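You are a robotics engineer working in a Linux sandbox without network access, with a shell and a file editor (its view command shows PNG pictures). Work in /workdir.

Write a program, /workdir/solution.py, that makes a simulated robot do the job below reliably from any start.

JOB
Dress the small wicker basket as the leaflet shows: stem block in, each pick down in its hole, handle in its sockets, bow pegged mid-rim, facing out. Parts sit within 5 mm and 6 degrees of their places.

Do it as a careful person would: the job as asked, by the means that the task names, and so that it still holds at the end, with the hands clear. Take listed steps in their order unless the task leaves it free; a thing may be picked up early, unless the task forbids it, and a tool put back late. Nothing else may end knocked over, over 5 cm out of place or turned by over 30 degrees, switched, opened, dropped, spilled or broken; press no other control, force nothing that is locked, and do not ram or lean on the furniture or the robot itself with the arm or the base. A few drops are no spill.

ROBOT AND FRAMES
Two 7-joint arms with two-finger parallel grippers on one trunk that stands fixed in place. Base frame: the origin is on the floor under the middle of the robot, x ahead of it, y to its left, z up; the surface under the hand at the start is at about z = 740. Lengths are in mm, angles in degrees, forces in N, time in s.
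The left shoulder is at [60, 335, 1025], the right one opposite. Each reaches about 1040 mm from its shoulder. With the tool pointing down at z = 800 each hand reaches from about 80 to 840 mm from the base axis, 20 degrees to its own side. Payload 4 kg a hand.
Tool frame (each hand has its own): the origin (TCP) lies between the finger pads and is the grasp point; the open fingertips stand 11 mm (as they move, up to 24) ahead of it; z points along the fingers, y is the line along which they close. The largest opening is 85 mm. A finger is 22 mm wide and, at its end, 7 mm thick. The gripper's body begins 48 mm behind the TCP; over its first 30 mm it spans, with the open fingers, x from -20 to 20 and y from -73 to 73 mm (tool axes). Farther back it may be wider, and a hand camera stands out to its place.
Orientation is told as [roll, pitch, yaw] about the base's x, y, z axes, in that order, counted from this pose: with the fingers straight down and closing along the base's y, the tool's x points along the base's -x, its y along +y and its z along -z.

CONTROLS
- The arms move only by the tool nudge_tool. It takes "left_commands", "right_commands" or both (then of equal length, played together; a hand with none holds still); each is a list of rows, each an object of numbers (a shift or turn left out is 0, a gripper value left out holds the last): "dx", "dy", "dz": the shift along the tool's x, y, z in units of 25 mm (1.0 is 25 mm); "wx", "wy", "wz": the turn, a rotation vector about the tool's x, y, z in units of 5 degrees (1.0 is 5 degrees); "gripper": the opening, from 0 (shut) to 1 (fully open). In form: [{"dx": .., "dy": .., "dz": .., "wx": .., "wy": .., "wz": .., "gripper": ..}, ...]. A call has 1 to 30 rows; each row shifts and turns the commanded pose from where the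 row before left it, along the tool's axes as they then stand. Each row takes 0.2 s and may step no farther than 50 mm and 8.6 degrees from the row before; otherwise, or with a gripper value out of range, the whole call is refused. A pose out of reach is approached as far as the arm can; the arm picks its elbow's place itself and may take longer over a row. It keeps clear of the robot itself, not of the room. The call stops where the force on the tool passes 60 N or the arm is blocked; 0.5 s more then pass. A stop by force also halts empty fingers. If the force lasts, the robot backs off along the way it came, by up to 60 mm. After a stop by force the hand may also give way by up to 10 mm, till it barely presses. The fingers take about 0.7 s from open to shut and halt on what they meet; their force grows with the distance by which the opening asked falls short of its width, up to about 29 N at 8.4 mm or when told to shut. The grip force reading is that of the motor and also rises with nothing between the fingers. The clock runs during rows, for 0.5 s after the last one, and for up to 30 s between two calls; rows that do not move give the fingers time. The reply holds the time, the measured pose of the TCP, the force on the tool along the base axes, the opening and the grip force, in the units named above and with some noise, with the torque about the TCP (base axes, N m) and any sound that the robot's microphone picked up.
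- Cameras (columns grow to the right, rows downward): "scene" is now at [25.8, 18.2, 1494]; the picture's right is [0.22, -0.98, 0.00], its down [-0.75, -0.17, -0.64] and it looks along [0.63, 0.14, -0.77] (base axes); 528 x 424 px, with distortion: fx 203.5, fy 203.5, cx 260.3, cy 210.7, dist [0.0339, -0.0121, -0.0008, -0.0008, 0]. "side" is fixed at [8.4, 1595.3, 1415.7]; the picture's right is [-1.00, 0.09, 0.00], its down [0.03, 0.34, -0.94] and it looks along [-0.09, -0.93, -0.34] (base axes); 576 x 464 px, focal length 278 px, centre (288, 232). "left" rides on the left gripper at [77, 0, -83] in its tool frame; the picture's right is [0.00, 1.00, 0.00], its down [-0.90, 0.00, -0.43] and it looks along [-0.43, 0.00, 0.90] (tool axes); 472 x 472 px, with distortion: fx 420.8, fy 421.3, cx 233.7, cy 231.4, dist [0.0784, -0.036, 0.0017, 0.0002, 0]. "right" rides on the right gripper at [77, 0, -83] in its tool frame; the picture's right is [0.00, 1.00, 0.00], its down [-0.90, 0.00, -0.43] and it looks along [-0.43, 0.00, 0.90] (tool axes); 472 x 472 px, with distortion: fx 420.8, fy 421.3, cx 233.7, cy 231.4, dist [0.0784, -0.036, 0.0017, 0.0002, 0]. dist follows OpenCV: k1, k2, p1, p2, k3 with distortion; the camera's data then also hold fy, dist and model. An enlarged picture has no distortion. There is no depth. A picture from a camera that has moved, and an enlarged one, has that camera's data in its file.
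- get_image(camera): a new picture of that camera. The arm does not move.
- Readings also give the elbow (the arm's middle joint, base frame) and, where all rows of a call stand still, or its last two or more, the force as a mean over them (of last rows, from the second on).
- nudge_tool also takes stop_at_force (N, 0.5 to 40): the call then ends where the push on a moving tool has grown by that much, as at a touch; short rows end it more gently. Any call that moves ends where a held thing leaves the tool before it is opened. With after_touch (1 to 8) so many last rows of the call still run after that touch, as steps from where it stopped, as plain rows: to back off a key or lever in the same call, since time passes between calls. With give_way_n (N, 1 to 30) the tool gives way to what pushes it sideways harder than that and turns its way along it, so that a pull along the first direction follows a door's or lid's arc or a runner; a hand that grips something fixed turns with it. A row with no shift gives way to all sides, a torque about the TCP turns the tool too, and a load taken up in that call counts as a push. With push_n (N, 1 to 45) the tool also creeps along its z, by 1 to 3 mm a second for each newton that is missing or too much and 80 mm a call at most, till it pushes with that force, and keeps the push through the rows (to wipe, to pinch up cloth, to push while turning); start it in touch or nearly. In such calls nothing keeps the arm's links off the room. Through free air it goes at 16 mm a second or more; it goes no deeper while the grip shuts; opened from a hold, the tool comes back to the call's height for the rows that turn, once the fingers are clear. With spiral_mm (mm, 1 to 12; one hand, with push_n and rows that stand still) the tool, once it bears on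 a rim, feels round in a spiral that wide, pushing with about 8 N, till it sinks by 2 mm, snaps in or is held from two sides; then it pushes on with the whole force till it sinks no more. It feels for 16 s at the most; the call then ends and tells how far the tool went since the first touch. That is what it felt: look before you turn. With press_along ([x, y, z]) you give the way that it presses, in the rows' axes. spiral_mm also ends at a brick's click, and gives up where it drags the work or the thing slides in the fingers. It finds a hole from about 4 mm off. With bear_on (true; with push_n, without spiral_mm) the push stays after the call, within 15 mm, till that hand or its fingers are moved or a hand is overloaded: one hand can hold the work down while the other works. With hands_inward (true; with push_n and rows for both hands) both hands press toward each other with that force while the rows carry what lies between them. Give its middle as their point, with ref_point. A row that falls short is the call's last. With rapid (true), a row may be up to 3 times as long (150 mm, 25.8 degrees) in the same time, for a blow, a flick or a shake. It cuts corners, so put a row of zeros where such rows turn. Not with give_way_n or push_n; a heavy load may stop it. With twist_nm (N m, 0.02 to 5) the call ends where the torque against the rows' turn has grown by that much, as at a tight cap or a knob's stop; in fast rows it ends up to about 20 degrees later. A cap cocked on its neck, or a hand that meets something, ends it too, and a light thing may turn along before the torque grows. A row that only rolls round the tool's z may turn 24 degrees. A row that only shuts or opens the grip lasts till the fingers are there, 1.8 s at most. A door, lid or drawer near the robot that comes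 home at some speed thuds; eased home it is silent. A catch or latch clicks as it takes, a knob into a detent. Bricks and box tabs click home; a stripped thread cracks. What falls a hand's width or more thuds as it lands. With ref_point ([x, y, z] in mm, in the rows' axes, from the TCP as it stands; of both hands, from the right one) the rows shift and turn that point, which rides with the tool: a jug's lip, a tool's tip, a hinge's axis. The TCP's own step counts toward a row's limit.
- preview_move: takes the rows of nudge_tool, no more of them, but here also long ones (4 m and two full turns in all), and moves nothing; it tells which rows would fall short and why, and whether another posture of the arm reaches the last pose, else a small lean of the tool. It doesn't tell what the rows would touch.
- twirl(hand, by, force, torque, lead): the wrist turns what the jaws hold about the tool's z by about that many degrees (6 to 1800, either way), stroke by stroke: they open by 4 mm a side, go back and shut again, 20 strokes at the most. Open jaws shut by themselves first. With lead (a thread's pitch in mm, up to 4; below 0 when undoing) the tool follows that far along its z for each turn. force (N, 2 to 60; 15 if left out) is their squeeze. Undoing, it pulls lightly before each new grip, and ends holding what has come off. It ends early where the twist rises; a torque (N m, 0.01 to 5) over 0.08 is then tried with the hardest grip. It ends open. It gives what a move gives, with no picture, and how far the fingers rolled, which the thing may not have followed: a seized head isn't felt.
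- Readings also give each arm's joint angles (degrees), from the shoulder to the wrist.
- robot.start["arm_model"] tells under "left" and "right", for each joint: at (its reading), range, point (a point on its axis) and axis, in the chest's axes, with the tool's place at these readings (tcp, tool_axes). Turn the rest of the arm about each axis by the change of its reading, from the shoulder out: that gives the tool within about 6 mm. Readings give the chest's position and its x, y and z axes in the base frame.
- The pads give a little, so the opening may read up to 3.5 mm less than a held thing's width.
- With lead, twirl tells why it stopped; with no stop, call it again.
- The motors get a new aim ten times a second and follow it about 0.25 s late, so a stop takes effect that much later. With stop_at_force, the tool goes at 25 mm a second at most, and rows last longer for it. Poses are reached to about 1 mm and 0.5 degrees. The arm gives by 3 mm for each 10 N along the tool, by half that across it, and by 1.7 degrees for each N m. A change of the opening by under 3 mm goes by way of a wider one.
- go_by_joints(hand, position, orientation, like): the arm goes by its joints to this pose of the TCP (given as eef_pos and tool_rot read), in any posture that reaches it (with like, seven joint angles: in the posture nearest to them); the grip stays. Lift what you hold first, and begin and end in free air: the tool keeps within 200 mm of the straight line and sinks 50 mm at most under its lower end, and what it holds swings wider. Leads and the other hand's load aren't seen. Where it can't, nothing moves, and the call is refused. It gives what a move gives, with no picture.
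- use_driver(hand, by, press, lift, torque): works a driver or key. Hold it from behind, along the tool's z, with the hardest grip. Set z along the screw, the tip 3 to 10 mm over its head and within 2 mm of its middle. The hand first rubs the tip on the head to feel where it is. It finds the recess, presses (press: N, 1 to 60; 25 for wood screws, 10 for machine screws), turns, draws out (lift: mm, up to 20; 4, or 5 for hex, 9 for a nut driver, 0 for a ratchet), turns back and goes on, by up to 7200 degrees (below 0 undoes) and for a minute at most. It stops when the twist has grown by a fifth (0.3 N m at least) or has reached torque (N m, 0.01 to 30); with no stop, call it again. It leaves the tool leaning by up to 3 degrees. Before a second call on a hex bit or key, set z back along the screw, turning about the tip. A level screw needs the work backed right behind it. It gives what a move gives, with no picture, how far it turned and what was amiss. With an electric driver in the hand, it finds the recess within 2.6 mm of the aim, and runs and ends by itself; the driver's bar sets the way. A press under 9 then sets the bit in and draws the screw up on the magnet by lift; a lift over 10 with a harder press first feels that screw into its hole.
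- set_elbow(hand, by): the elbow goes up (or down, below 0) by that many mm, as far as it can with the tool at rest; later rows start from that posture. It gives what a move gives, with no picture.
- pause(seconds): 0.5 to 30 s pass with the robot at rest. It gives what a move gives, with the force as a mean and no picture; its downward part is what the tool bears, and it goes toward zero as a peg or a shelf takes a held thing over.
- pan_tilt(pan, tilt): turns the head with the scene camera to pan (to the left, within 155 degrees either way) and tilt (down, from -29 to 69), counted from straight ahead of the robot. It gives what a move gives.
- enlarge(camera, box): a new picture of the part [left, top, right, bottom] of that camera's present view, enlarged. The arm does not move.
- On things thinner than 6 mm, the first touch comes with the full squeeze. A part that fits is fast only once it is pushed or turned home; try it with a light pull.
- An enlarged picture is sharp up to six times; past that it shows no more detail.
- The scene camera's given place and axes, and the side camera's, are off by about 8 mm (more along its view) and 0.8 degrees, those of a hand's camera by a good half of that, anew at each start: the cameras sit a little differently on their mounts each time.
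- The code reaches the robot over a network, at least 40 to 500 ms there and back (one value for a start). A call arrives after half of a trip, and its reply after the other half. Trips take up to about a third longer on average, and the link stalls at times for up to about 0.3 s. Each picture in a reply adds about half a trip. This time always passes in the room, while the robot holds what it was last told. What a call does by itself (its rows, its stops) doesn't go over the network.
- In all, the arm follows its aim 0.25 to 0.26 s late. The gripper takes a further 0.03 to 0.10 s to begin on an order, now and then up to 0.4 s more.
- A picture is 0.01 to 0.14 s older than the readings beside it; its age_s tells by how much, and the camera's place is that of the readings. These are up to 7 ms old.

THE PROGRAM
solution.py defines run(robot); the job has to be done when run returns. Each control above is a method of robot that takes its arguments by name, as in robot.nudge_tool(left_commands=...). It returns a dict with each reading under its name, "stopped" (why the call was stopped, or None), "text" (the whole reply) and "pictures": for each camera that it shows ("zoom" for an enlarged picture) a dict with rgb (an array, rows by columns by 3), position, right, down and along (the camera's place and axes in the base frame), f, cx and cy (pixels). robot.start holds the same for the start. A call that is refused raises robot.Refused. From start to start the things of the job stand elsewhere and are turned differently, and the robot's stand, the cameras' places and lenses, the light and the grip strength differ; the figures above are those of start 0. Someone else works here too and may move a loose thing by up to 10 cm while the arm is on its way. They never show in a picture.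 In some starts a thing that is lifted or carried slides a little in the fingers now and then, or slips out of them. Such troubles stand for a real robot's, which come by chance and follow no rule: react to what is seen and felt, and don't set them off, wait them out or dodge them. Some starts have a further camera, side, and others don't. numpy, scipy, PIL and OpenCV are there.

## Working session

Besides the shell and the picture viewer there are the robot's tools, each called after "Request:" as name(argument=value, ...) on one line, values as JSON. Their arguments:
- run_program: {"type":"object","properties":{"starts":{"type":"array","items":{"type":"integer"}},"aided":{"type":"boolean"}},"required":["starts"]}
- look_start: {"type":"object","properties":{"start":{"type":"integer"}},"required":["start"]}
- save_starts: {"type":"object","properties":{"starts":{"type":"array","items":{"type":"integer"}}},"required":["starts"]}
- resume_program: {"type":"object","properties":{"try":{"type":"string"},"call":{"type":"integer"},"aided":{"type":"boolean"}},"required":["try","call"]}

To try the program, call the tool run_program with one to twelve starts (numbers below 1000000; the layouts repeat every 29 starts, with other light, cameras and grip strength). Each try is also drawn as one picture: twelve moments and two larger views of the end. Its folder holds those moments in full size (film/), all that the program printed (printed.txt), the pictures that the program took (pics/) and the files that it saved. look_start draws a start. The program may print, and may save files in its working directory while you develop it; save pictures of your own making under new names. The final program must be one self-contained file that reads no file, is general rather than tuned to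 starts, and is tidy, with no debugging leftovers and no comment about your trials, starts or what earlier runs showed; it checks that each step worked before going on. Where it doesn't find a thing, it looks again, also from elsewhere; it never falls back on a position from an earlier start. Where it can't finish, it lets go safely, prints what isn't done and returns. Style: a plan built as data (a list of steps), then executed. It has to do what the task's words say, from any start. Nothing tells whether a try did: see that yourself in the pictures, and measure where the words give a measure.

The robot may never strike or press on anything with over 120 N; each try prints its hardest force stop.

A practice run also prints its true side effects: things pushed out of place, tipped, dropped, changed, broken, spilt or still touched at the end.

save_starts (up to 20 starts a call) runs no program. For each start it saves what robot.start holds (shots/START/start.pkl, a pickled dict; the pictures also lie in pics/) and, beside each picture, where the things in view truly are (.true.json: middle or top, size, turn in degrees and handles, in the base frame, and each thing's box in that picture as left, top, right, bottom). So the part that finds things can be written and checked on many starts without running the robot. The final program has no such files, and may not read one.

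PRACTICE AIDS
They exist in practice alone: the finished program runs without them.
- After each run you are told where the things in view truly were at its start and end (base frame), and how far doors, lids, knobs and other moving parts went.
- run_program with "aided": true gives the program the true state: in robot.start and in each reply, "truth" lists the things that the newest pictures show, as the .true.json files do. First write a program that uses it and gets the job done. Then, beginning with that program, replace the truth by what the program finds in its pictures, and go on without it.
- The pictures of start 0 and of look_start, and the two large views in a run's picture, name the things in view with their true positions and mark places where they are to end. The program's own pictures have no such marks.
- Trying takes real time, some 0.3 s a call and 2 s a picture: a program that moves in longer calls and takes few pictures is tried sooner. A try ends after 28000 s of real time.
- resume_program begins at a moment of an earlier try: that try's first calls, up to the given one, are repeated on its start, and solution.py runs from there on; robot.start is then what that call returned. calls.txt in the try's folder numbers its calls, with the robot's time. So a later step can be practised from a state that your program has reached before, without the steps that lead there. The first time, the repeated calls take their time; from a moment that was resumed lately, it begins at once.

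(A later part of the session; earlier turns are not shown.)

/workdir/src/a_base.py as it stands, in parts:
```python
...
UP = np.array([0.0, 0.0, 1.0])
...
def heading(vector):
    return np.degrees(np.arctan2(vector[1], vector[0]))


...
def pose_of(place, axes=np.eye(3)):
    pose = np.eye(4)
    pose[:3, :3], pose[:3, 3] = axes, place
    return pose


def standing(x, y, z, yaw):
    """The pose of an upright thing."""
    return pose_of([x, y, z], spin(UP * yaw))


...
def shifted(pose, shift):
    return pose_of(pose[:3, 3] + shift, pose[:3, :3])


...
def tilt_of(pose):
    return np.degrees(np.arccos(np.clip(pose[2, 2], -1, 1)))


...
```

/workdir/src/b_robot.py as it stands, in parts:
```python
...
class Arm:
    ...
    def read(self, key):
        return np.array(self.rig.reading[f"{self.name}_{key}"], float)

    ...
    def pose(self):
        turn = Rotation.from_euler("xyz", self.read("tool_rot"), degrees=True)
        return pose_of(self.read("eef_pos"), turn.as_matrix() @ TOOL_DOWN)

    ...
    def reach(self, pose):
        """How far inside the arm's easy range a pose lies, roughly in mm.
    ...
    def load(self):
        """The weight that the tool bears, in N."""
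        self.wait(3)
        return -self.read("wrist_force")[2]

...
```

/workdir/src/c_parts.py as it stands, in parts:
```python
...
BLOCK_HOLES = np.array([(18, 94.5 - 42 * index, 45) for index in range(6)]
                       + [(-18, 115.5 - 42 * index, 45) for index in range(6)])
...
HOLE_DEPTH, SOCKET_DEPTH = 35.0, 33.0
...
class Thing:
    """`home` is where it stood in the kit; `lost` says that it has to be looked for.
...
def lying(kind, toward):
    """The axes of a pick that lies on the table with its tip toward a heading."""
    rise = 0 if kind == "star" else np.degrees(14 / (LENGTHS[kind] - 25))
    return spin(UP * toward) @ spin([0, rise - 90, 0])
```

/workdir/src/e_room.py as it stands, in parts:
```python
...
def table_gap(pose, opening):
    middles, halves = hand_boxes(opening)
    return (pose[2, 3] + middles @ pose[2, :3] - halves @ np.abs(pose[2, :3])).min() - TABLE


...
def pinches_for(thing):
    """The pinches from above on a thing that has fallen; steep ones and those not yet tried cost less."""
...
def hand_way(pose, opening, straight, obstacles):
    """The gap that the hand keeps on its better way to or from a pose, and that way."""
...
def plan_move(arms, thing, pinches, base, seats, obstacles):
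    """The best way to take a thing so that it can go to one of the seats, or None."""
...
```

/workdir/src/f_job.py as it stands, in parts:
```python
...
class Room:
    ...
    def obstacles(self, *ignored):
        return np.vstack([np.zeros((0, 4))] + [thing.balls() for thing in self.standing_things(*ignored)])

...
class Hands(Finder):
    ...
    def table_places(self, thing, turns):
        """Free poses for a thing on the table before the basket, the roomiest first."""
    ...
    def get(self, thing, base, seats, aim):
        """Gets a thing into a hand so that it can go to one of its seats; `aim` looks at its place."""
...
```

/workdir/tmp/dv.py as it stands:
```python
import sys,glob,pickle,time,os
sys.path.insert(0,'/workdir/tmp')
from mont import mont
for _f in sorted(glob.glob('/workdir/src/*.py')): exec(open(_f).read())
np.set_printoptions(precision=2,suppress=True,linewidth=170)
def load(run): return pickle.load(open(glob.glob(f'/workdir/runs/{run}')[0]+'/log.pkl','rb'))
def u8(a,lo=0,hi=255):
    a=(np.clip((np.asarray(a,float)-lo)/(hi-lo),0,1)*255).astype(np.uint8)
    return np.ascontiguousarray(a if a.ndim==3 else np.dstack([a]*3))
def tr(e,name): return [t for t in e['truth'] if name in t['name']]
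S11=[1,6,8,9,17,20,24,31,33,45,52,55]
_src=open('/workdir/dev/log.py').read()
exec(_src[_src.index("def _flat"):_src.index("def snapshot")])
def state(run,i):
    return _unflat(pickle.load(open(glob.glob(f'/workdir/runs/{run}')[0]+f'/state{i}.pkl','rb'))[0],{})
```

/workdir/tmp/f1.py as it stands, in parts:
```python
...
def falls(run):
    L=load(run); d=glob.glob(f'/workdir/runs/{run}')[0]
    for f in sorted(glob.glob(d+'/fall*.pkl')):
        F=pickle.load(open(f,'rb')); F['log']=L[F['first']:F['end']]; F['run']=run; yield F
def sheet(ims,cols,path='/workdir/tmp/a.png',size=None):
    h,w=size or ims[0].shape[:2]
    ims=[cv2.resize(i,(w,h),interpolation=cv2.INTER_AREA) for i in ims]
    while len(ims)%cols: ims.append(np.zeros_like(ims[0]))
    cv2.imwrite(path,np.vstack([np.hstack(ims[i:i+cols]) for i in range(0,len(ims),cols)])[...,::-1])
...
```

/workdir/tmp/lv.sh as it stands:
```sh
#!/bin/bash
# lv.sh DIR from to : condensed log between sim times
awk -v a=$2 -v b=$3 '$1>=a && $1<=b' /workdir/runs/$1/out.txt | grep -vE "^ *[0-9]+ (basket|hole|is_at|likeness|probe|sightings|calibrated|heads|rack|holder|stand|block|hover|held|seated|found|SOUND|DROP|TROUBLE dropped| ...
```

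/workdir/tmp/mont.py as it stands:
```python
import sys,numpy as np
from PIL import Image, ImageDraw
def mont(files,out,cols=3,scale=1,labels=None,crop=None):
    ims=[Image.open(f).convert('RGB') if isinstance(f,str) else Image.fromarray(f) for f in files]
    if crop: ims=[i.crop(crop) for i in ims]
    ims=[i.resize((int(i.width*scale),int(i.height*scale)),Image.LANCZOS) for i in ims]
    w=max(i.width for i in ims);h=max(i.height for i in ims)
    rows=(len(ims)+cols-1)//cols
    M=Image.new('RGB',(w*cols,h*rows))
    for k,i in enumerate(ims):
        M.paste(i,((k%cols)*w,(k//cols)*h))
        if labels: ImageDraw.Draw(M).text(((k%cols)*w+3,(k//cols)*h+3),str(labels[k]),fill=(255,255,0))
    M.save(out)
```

```bash
cd /workdir && awk '$2>=1755 && $2<=1793' runs/036_start9/joints.txt | cut -d']' -f1,2 | uniq -f2; echo; awk '$2>=708 && $2<=758' runs/036_start9/joints.txt | cut -d']' -f1,2| uniq -f2; tmp/lv.sh 036_start9 712 720; python - <<'EOF'
import pickle,glob
s=pickle.load(open(glob.glob('/workdir/shots/1/start.pkl')[0],'rb'))
print(s['arm_model']['left'])
EOF
```

```text
1013 1755 nudge_tool [501, 223, 960] [57, 13, 29, 134, 92, 22, -126
1014 1757 nudge_tool [502, 223, 1129] [58, -5, 23, 112, 46, 46, -69
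1015 1768 go_by_joints [497, 296, 1130] [129, -66, 56, 77, 45, 103, 129
1016 1770 nudge_tool [626, 286, 818] [136, -94, 76, 78, 70, 84, 144
1017 1771 go_by_joints [626, 285, 818] [136, -93, 77, 78, 69, 84, 144
1018 1773 nudge_tool [626, 285, 819] [136, -93, 77, 78, 69, 84, 144
1019 1776 nudge_tool [627, 254, 770] [138, -97, 80, 80, 73, 79, 143
1020 1777 go_by_joints [627, 254, 770] [138, -96, 81, 80, 72, 78, 143
1021 1779 nudge_tool [627, 253, 768] [138, -96, 82, 80, 72, 78, 143
1022 1781 nudge_tool [627, 253, 804] [138, -93, 80, 80, 70, 80, 142
1025 1785 nudge_tool [627, 253, 838] [138, -90, 78, 79, 67, 82, 141
1026 1792 nudge_tool [498, 272, 1191] [133, -58, 58, 67, 41, 106, 129

416 711 set_elbow [537, 183, 960] [49, 17, 19, 127, 91, 21, -125
417 712 nudge_tool [536, 183, 960] [49, 17, 19, 127, 91, 21, -124
418 712 get_image [536, 183, 960] [49, 17, 19, 127, 91, 21, -124
419 721 nudge_tool [536, 182, 1131] [22, 2, -12, 106, 43, 43, -67
420 724 go_by_joints [536, 92, 1130] [35, 14, 2, 80, 13, 65, -33
421 725 nudge_tool [535, 91, 1023] [36, 17, 2, 96, 16, 46, -39
423 726 get_image [535, 91, 1023] [36, 17, 2, 96, 16, 46, -39
424 728 nudge_tool [535, 91, 1023] [36, 17, 2, 96, 16, 46, -39
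425 733 nudge_tool [658, 212, 821] [5, 84, -14, 2, 0, 118, 6
427 738 nudge_tool [535, 92, 1027] [27, 18, -8, 94, 20, 49, -42
430 740 get_image [535, 92, 1027] [27, 18, -8, 94, 20, 49, -42
431 742 nudge_tool [535, 92, 1027] [27, 18, -8, 94, 20, 49, -42
432 745 nudge_tool [654, 207, 838] [5, 82, -16, 4, 2, 119, 6
433 749 nudge_tool [535, 93, 1023] [30, 17, -4, 96, 19, 46, -42
434 751 nudge_tool [536, 93, 1023] [30, 17, -4, 96, 19, 46, -41
436 752 get_image [536, 93, 1023] [30, 17, -4, 96, 19, 46, -41
437 754 nudge_tool [536, 93, 1023] [30, 17, -4, 96, 19, 46, -41
438 757 nudge_tool [656, 210, 829] [5, 82, -16, 6, 2, 117, 6
 712 FALLEN willow from [569.3 221.9 867. ] [([654, 192, 754], 84, -126)] est ([647.2, 192.6, 753.8]), 83) pics 80
 712 by joints left [ 49.1 16.7 19.3 126.8 90.6 21. -124.5]
{'at': [3.64, 5.45, -13.85, 83.73, 1.3, 90.99, 162.61], 'range': [[-175.0, 175.0], [-126.0, 126.0], [-175.0, 175.0], [2.0, 145.0], [-175.0, 175.0], [-117.0, 117.0], [-175.0, 175.0]], 'point': [[60.0, 330.0, -128.4], [60.3, 335.4, 0.0], [80.7, 340.5, 209.4], [98.7, 333.1, 419.0], [295.6, 264.7, 422.7], [396.7, 232.8, 424.5], [396.6, 232.7, 257.1]], 'axis': [[0.0, 0.0, -1.0], [0.0634, 0.998, 0.0], [0.0947, -0.006, 0.9955], [0.2995, 0.9538, -0.0227], [0.9541, -0.2991, 0.0171], [0.2992, 0.9542, 0.0], [-0.0001, 0.0001, -1.0]], 'slides': [False, False, False, False, False, False, False], 'tcp': [396.6, 232.7, 115.0], 'tool_axes': [[-1.0, 0.0003, 0.0001], [0.0003, 1.0, 0.0001], [-0.0001, 0.0001, -1.0]]}
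```

```bash
cd /workdir && for r in 036_start30 036_start9; do grep -E "^ *[0-9]+ basket" runs/$r/out.txt | tr -d '[]' | awk '{if ((($3-x)^2+($4-y)^2>6) || ($6-a)^2>2) printf "%s:(%s,%s,%s) ", $1,$3,$4,$6; x=$3;y=$4;a=$6}'; echo; echo; done; cat tmp/f1.py | head -50
```

```text
135:(655.4,114.4,-0.38) 1432:(669.6,116.7,15.30) 1436:(705.3,158.6,15.71) 2640:(710.1,162.1,13.39) 2833:(710.6,159.1,13.56) 

139:(548.4,57.,-3.35) 1118:(547.1,53.4,-3.63) 1839:(543.8,55.,1.78) 1842:(559.,18.2,-11.30) 1857:(565.2,55.,-11.21) 

exec(open('/workdir/tmp/dv.py').read())
def falls(run):
    L=load(run); d=glob.glob(f'/workdir/runs/{run}')[0]
    for f in sorted(glob.glob(d+'/fall*.pkl')):
        F=pickle.load(open(f,'rb')); F['log']=L[F['first']:F['end']]; F['run']=run; yield F
def sheet(ims,cols,path='/workdir/tmp/a.png',size=None):
    h,w=size or ims[0].shape[:2]
    ims=[cv2.resize(i,(w,h),interpolation=cv2.INTER_AREA) for i in ims]
    while len(ims)%cols: ims.append(np.zeros_like(ims[0]))
    cv2.imwrite(path,np.vstack([np.hstack(ims[i:i+cols]) for i in range(0,len(ims),cols)])[...,::-1])
if __name__=='__main__':
    ims=[]
    for F in falls(sys.argv[1]):
        hs=[e for e in F['log'] if e['cam']!='scene']
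        print(F['kind'],len(hs))
        for e in (hs[:5]+[hs[0]]*5)[:5]: ims.append(e['pic']['rgb'][...,:3])
    sheet(ims,5,size=(320,320))
```

```bash
cd /workdir && cat > tmp/el.py <<'EOF'
# elbow heights / swivel from joints.txt
import sys,re,numpy as np
from scipy.spatial.transform import Rotation as R
last={}
for line in open(f'/workdir/runs/{sys.argv[1]}/joints.txt'):
    w=line.split(); v=[np.array(eval(x)) for x in re.findall(r'\[.*?\]',line)]
    for s,(p,q) in (('L',v[:2]),('R',v[2:])):
        z=1025+421*np.cos(np.radians(q[1])); low=z<float(sys.argv[2])
        if low!=last.get(s,False): print(w[0],w[1],w[2],s,'LOW' if low else 'ok',p,q,round(z))
        last[s]=low
EOF
python tmp/el.py 036_start30 1200; echo; python tmp/el.py 036_start9 1200; awk '$2>=1372 && $2<=1422' runs/036_start30/joints.txt | cut -d']' -f1,2 | uniq -f3
```

```text
698 1399 nudge_tool L LOW [604 332 810] [ 68  76  71 120  66 -15  -4] 1127
701 1404 nudge_tool L ok [595 305 830] [ 68  65  62 119  68   0  -1] 1203
705 1413 nudge_tool L LOW [517 -17 816] [103  82  83 108 103 -32  60] 1084
711 1428 go_by_joints L ok [ 623  115 1130] [ 27  23   1  67  11  67 -28] 1413
779 1556 nudge_tool R LOW [547  73 808] [  39   66   34   53  -58   87 -103] 1196
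780 1558 set_elbow R ok [547  73 808] [  29   63    7   52  -35   78 -111] 1216
857 1713 nudge_tool R LOW [521   2 770] [64 66 28 63  8 70 63] 1196
860 1718 nudge_tool R ok [521   2 807] [64 62 26 63 10 73 63] 1223
877 1751 go_by_joints R LOW [733  63 879] [ 58  68  34  47  17  54 -80] 1183
884 1764 nudge_tool R ok [693  81 889] [ 63  65  36  52  18  54 -83] 1203
1074 2128 nudge_tool R LOW [545 -16 806] [ -4  73 -62  62  30  73  40] 1148
1075 2131 set_elbow R ok [546 -16 806] [ 17  59  -4  64 -25  72  73] 1242
1081 2142 nudge_tool R LOW [527  87 799] [ 89  76  54 123  -4 -52  28] 1127
1082 2145 set_elbow R ok [528  88 799] [ 55  59   4 122 -22 -65  83] 1242
1085 2152 nudge_tool R LOW [ 682  112 1009] [ 83  72  82  63 -24  44 125] 1155
1095 2172 nudge_tool R ok [ 340 -501 1150] [ 60  17 123  94 -23  91  62] 1428
1175 2339 nudge_tool R LOW [546 132 806] [ 20  68 -55  58  46  66  58] 1183
1176 2341 set_elbow R ok [546 132 807] [ 33  59 -15  59   5  57  79] 1242
1182 2356 nudge_tool R LOW [632 268 968] [ 88  79  76  56 -10  36 109] 1105
1191 2370 nudge_tool R ok [ 634  264 1130] [ 83  63  68  44   1  48 116] 1216
1418 2754 nudge_tool R LOW [ 686 -126  830] [ -5  70 -41  43  13  78 136] 1169
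1428 2781 nudge_tool R ok [546  80 881] [ 33  44  -2 123  14 -50  89] 1328

186 312 nudge_tool L LOW [422  68 859] [ -4  69 -42  67  -5  91 -24] 1176
187 315 set_elbow L ok [422  68 859] [ 12  62  -2  68 -32  98  -2] 1223
275 465 nudge_tool R LOW [354  88 796] [  48   67    7   50  -20   97 -120] 1189
278 468 nudge_tool R ok [385  37 800] [  52   54   13   73  -15   75 -120] 1272
360 627 go_by_joints L LOW [555  10 880] [  75   67   53   62    2   75 -101] 1189
368 640 nudge_tool L ok [ 535   94 1024] [ 50  17  23  97   6  45 -31] 1428
425 733 nudge_tool L LOW [658 212 821] [  5  84 -14   2   0 118   6] 1069
427 738 nudge_tool L ok [ 535   92 1027] [ 27  18  -8  94  20  49 -42] 1425
432 745 nudge_tool L LOW [654 207 838] [  5  82 -16   4   2 119   6] 1084
433 749 nudge_tool L ok [ 535   93 1023] [ 30  17  -4  96  19  46 -42] 1428
438 757 nudge_tool L LOW [656 210 829] [  5  82 -16   6   2 117   6] 1084
440 761 nudge_tool L ok [ 535   94 1024] [ 30  17  -4  96  18  47 -40] 1428
445 769 nudge_tool L LOW [657 208 833] [  5  81 -15   6   1 116   6] 1091
447 774 nudge_tool L ok [ 534   93 1023] [ 25  18 -11  96  22  47 -44] 1425
452 782 nudge_tool L LOW [656 209 829] [  5  83 -16   3   2 118   6] 1076
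454 787 nudge_tool L ok [ 335  496 1153] [-38  -6   0  93  -7  84  38] 1444
617 1066 nudge_tool L LOW [354  41 794] [ 66  70  55  72 -39 101 -88] 1169
618 1068 set_elbow L ok [354  41 794] [  50   60   16   71  -14   90 -109] 1236
780 1354 nudge_tool L LOW [375 190 976] [-78 -86 -47 128 -61  76  -4] 1054
784 1367 nudge_tool L ok [ 501  109 1024] [-96 -53 -73 101 -63  75  30] 1278
906 1583 go_by_joints R LOW [513  17 906] [  87   68   56   69    8   71 -104] 1183
908 1586 nudge_tool R ok [514  17 979] [  88   62   58   67   11   76 -100] 1223
946 1638 nudge_tool R LOW [513  18 897] [  82   66   43   68   21   74 -112] 1196
947 1639 go_by_joints R ok [516  17 905] [  82   65   43   67   21   74 -112] 1203
949 1641 nudge_tool R LOW [517  17 900] [  82   66   43   67   21   74 -112] 1196
950 1642 go_by_joints R ok [515  20 905] [  82   65   43   67   21   75 -112] 1203
951 1646 nudge_tool R LOW [515  20 866] [  82   69   42   67   20   73 -114] 1176
958 1658 nudge_tool R ok [ 341 -500 1149] [ 86 -49  48  94  44 108 -28] 1301
1015 1768 go_by_joints L LOW [ 497  296 1130] [129 -66  56  77  45 103 129] 1196
1026 1792 nudge_tool L ok [ 498  272 1191] [133 -58  58  67  41 106 129] 1248
1036 1814 nudge_tool L LOW [470 160 820] [134 -80  91 115  68  55 115] 1098
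1041 1824 nudge_tool L ok [ 348  212 1129] [116 -55  50 104  29  84 114] 1266
1121 1962 nudge_tool R LOW [701 -96 775] [-17  69 -50  78  31  28  17] 1176
1124 1966 nudge_tool R ok [701 -96 811] [-18  65 -52  78  29  31  16] 1203
1125 1968 nudge_tool R LOW [701 -96 810] [-18  66 -52  78  29  31  16] 1196
1127 1970 nudge_tool R ok [701 -97 845] [-18  62 -53  77  28  35  16] 1223
692 1373 nudge_tool [463, 276, 1012] [-79, -12, -101, 131, 62, 25, -126
693 1375 nudge_tool [465, 277, 1130] [-72, 15, -119, 115, 64, 67, -118
694 1384 go_by_joints [567, 302, 1130] [50, 11, 23, 103, 57, 58, 47
695 1393 nudge_tool [566, 302, 844] [72, 62, 63, 123, 75, 0, -8
696 1394 go_by_joints [567, 301, 844] [72, 62, 63, 123, 75, 1, -8
698 1399 nudge_tool [604, 332, 810] [68, 76, 71, 120, 66, -15, -4
699 1400 go_by_joints [603, 333, 809] [67, 75, 70, 120, 62, -13, 0
700 1402 nudge_tool [604, 333, 809] [67, 75, 70, 120, 63, -13, 0
701 1404 nudge_tool [595, 305, 830] [68, 65, 62, 119, 68, 0, -1
704 1408 nudge_tool [594, 306, 865] [66, 56, 57, 119, 69, 8, 4
705 1413 nudge_tool [517, -17, 816] [103, 82, 83, 108, 103, -32, 60
706 1416 nudge_tool [516, -18, 770] [102, 86, 78, 108, 97, -28, 61
707 1417 nudge_tool [516, -18, 770] [102, 86, 78, 108, 97, -29, 61
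709 1420 nudge_tool [483, -22, 799] [107, 83, 81, 110, 103, -31, 56
710 1421 nudge_tool [484, -22, 799] [107, 83, 81, 110, 103, -31, 56
```

```bash
cd /workdir && cat > tmp/p1.py <<'EOF'
exec(open('/workdir/tmp/f1.py').read())
F=list(falls('036_start30')); ims=[]
for i in (1,2,3):
    hs=[e for e in F[i]['log'] if e['cam']!='scene']
    for e in hs[-5:-2]: ims.append(e['pic']['rgb'][...,:3])
sheet(ims,3,size=(400,400))
EOF
python tmp/p1.py
```

```text
Traceback (most recent call last):
  File "/workdir/tmp/p1.py", line 1, in <module>
    exec(open('/workdir/tmp/f1.py').read())
    ~~~~^^^^^^^^^^^^^^^^^^^^^^^^^^^^^^^^^^^
  File "<string>", line 13, in <module>
IndexError: list index out of range
```

View /workdir/tmp/a.png

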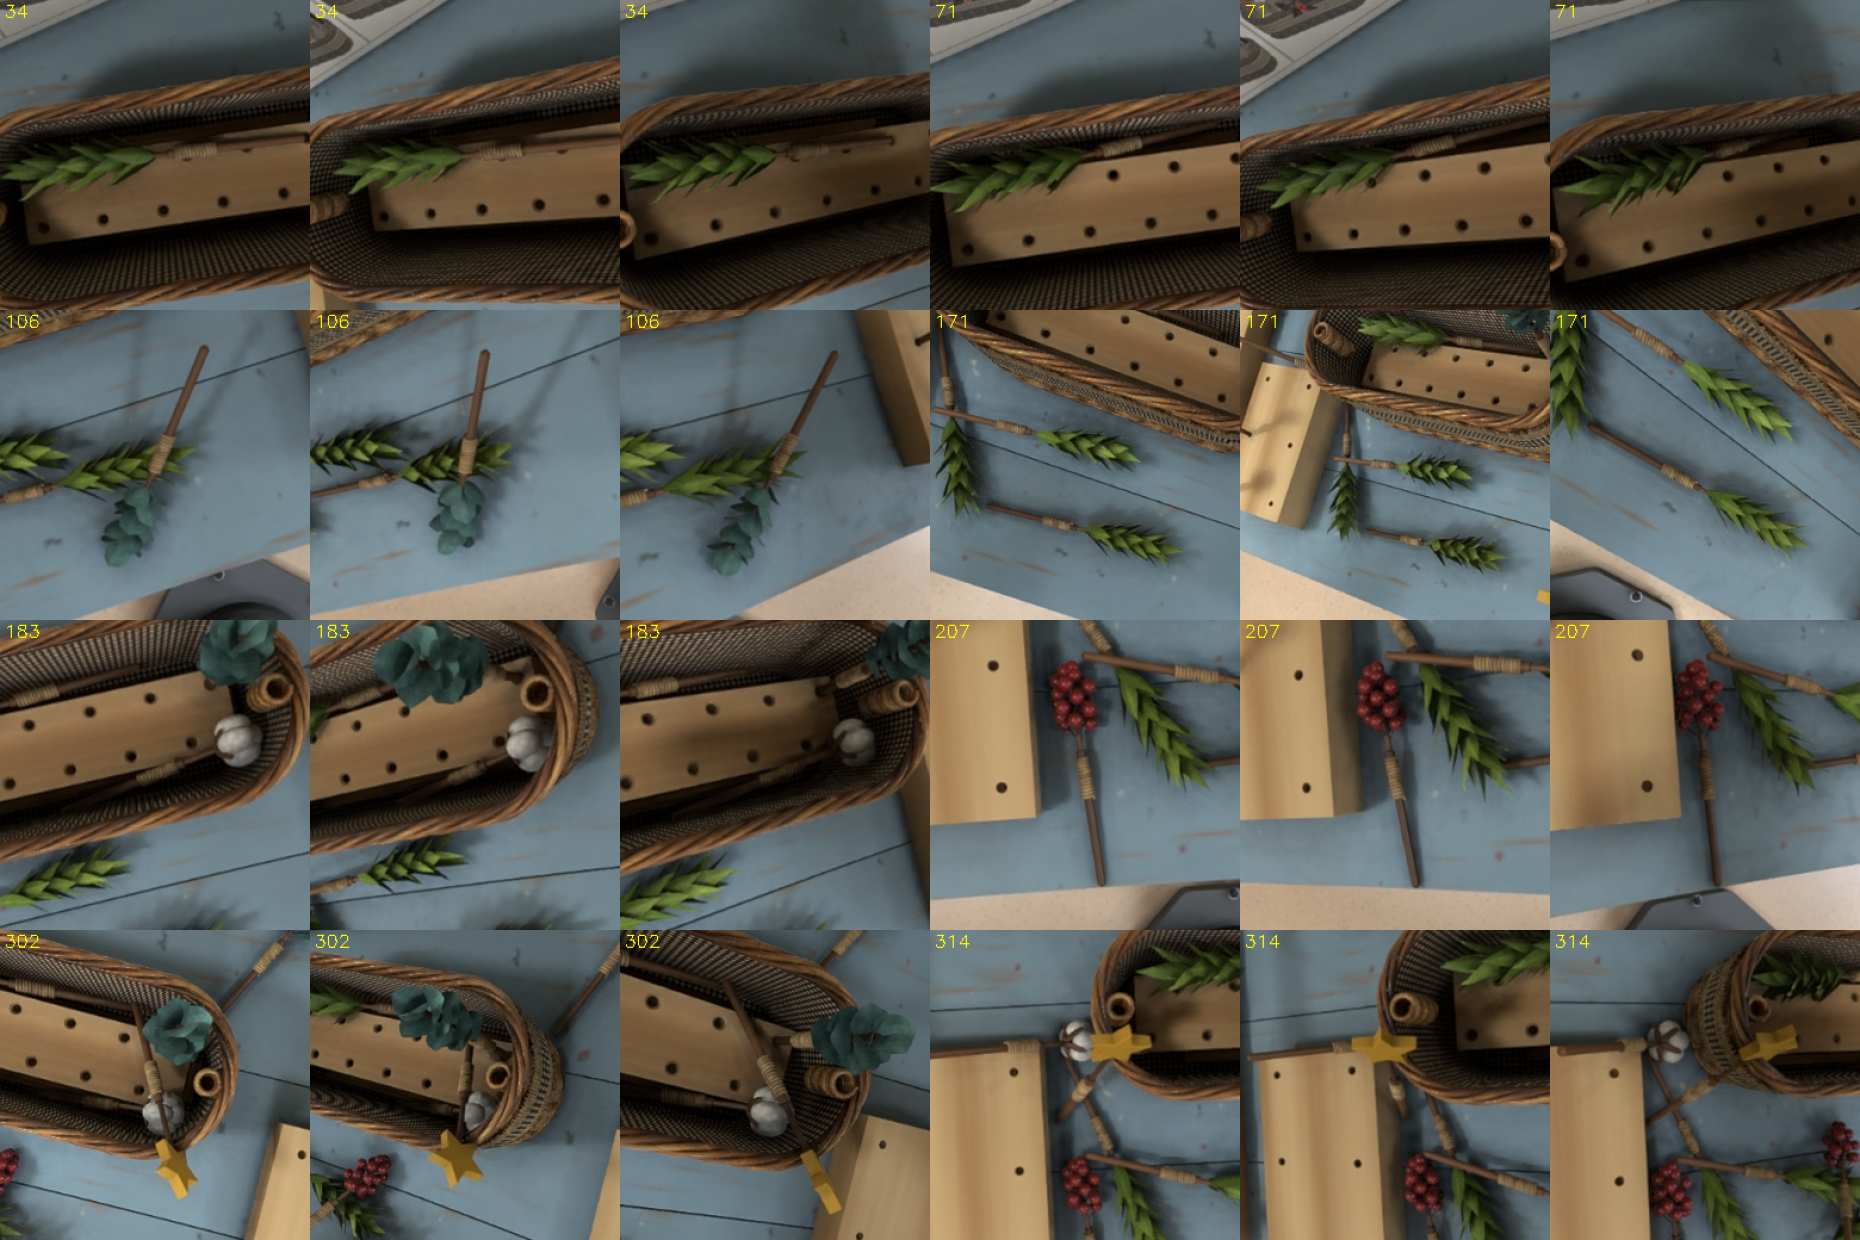

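```bash
cd /workdir && sed -i "s/^if __name__=='__main__':/if __name__=='__main__' and len(sys.argv)>1 and sys.argv[0].endswith('f1.py'):/" tmp/f1.py && python tmp/p1.py
```

```text
(no output)
```

View /workdir/tmp/a.png

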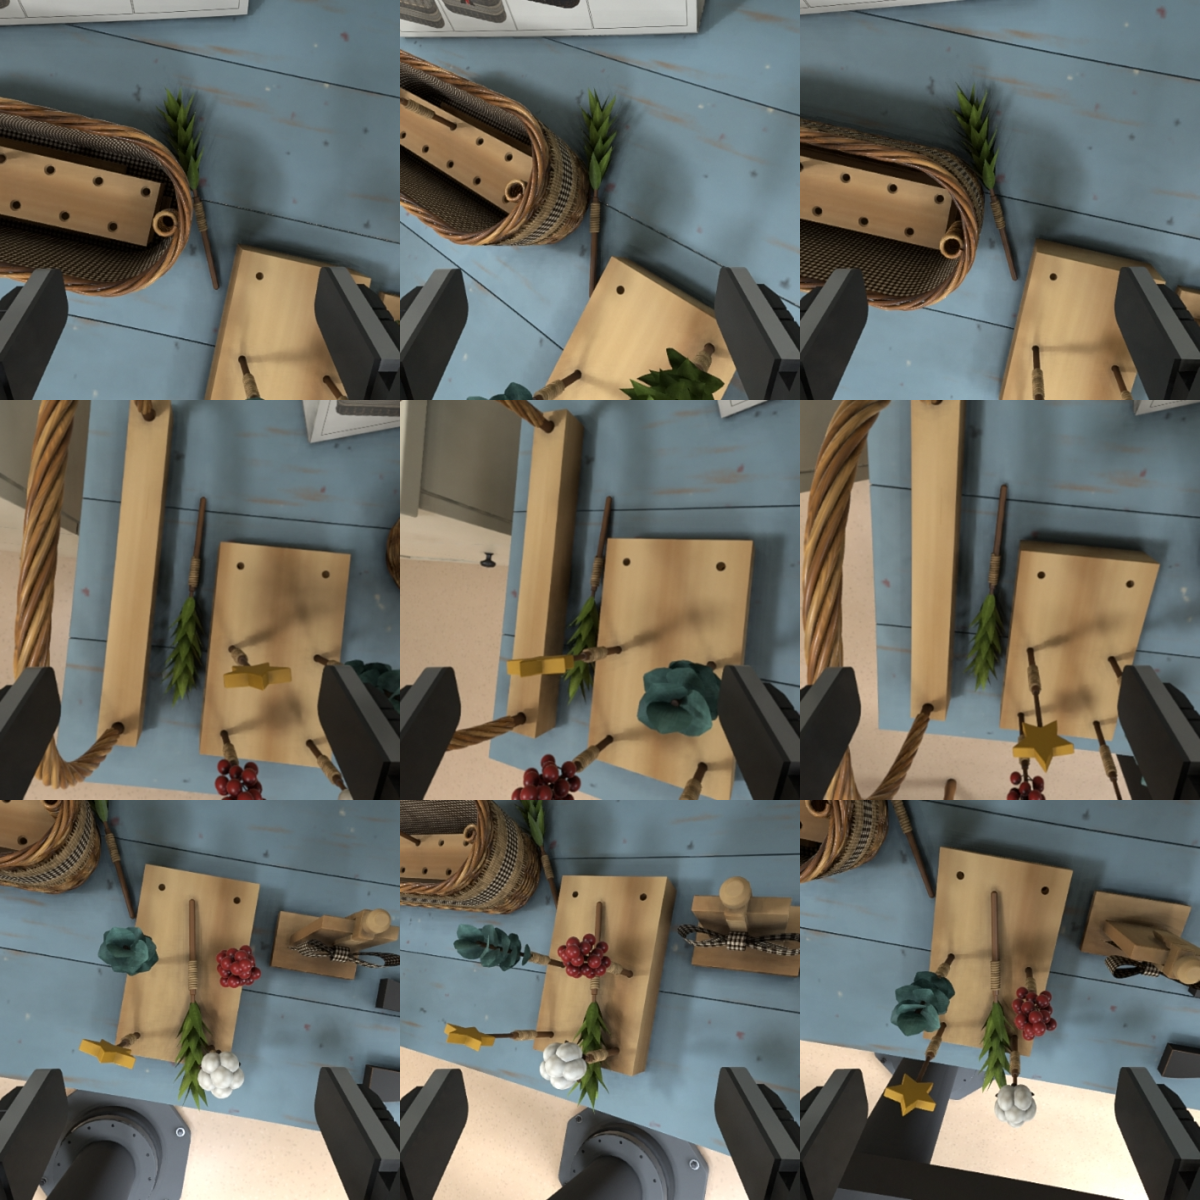

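```bash
cd /workdir && for t in 707 820 947 1049 1158; do awk -v a=$t '$2>=a && $2<=a+8' runs/036_start30/joints.txt | awk -F']' '{print $1 "]" $3 "]"}' | uniq -f3 | tr '\n' ';'; echo; done; ls runs/036_start30 | head -20 | tr '\n' ' '; sed -n 395,402p runs/036_start30/calls.txt | cut -c1-300
```

```text
362 707 go_by_joints [438, -176, 808] [339, -498, 1151];363 709 nudge_tool [438, -176, 807] [339, -498, 1151];364 711 nudge_tool [429, -177, 816] [339, -498, 1151];366 714 nudge_tool [439, -176, 807] [339, -498, 1151];
418 820 go_by_joints [434, -180, 812] [340, -500, 1150];420 824 nudge_tool [429, -180, 816] [340, -500, 1150];422 826 nudge_tool [433, -181, 813] [340, -500, 1150];423 828 nudge_tool [434, -181, 812] [340, -500, 1150];
475 947 go_by_joints [429, -180, 807] [340, -500, 1150];477 951 nudge_tool [423, -180, 816] [340, -500, 1150];478 953 nudge_tool [422, -181, 816] [340, -500, 1150];479 954 nudge_tool [428, -180, 809] [340, -500, 1150];
528 1049 go_by_joints [341, 498, 1152] [433, -172, 810];530 1052 nudge_tool [341, 498, 1152] [428, -172, 816];532 1055 nudge_tool [341, 498, 1152] [432, -172, 810];533 1057 nudge_tool [341, 498, 1152] [433, -172, 810];
581 1158 go_by_joints [341, 498, 1152] [437, -189, 812];582 1160 nudge_tool [341, 498, 1152] [436, -189, 812];583 1162 nudge_tool [341, 498, 1152] [426, -190, 824];585 1165 nudge_tool [341, 498, 1152] [436, -188, 812];586 1166 nudge_tool [341, 498, 1152] [436, -188, 813];
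calls.txt fall01.pkl fall02.pkl fall03.pkl fall04.pkl fall05.pkl fall06.pkl fall07.pkl fall08.pkl fall09.pkl fall10.pkl fall11.pkl fall12.pkl fall13.pkl fall14.pkl fall15.pkl fall16.pkl fall17.pkl fall18.pkl fall19.pkl 395 767.5 s nudge_tool
396 768.0 s get_image
397 770.1 s nudge_tool
398 771.2 s nudge_tool
399 771.6 s get_image
400 773.7 s nudge_tool
401 774.8 s nudge_tool
402 775.2 s get_image
```

```bash
cd /workdir && cat > tmp/p2.py <<'EOF'
exec(open('/workdir/tmp/dv.py').read())
for step,number in ((10,3),(12,1)):
    j=state('036_start30',step); p=j.picks[number]; obs=j.obstacles(p)
    print(p.kind,p.pose[:3,3],p.pose[:3,2])
    for a in j.arms:
        ok=[]
        for pinch in pinches_for(p):
            s=p.pose@pinch.tool; o=pinch.width+pinch.room
            if table_gap(s,pinch.width)<0.3: continue
            r=min(a.reach(s),a.reach(shifted(s,UP*70)))
            if r<0: continue
            g=hand_way(s,o,pinch.straight,obs)[0]
            ok.append((g,r,pinch.point[2],180-tilt_of(s),heading(s[:3,0]),pinch.cost))
        ok.sort(reverse=True); print(a.name,len(ok),sum(o[0]>0.5 for o in ok)); print(np.array(ok[:40:8]))
    seat=pose_of(BLOCK_HOLES[number]-UP*HOLE_DEPTH); rolls=[standing(0,0,0,y) for y in range(0,360,15)]
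    for toward in (-45,45,-70,70,-20,20,-90,90):
        for place in j.table_places(p,[lying(p.kind,toward)])[:1]:
            q=Thing(p.kind,place,p.home)
            m=plan_move(j.arms,q,pinches_for(q),j.block,[seat@r for r in rolls],obs)
            m2=plan_move(j.arms,p,pinches_for(p),None,[place@r for r in rolls],obs)
            print(toward,place[:3,3],m is not None,m2 is not None,end='; ')
    print()
EOF
python tmp/p2.py
```

```text
willow [585.55 -87.4  740.59] [0.89 0.43 0.13]
left 343 0
[[  -6.77   47.08   45.      7.7    25.96    6.88]
 [ -15.46   17.25   75.     32.27   32.56    6.71]
 [ -18.23   20.54   95.     48.62 -135.58    7.75]
 [ -18.94   20.     65.     24.56 -150.91    6.28]
 [ -19.81    5.     85.     42.04   37.57    7.39]]
right 323 0
[[ -6.44  34.54  95.    42.97  25.96   7.18]
 [-11.71  36.5   65.    17.45  26.42   6.28]
 [-14.18  76.84  35.     3.7   25.52   7.18]
 [-16.62 114.25  55.     7.7   25.96   6.58]
 [-18.07  99.78  65.    14.41  25.96   6.28]]
-45 [585.96 -46.4  749.73] True False; 45 [586.39 276.63 749.73] True False; -70 [529.25  20.12 749.73] True False; 70 [529.25 210.2  749.73] True False; -20 [649.63  50.43 749.73] True False; 20 [629.7  149.66 749.73] True False; -90 [494.66  14.02 749.73] True False; 90 [494.66 216.3  749.73] True False; 
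willow [693.91 447.85 740.36] [-0.99  0.02  0.15]
left 611 0
[[ -3.04  82.12  15.    11.36  -1.57   7.78]
 [ -5.38 115.46  45.     1.4   -1.51   5.72]
 [ -7.62 109.56  95.     8.65  -1.45   2.55]
 [ -8.04  45.17  85.    18.65  -1.39   5.68]
 [ -8.04   7.44  95.    28.65  -1.32   4.58]]
right 16 0
[[-29.95  11.73 180.    44.73 171.45   8.97]
 [-32.29   4.58  85.    47.39 -22.82   6.76]]
-45 [586.54 -45.98 749.73] True False; 45 [587.68 277.05 749.73] True False; -70 [530.19  20.62 749.73] True False; 70 [530.19 210.7  749.73] True False; -20 [650.63  80.69 749.73] True False; 20 [630.63 150.   749.73] True False; -90 [495.59  14.52 749.73] True False; 90 [495.59 216.8  749.73] True False; 
```

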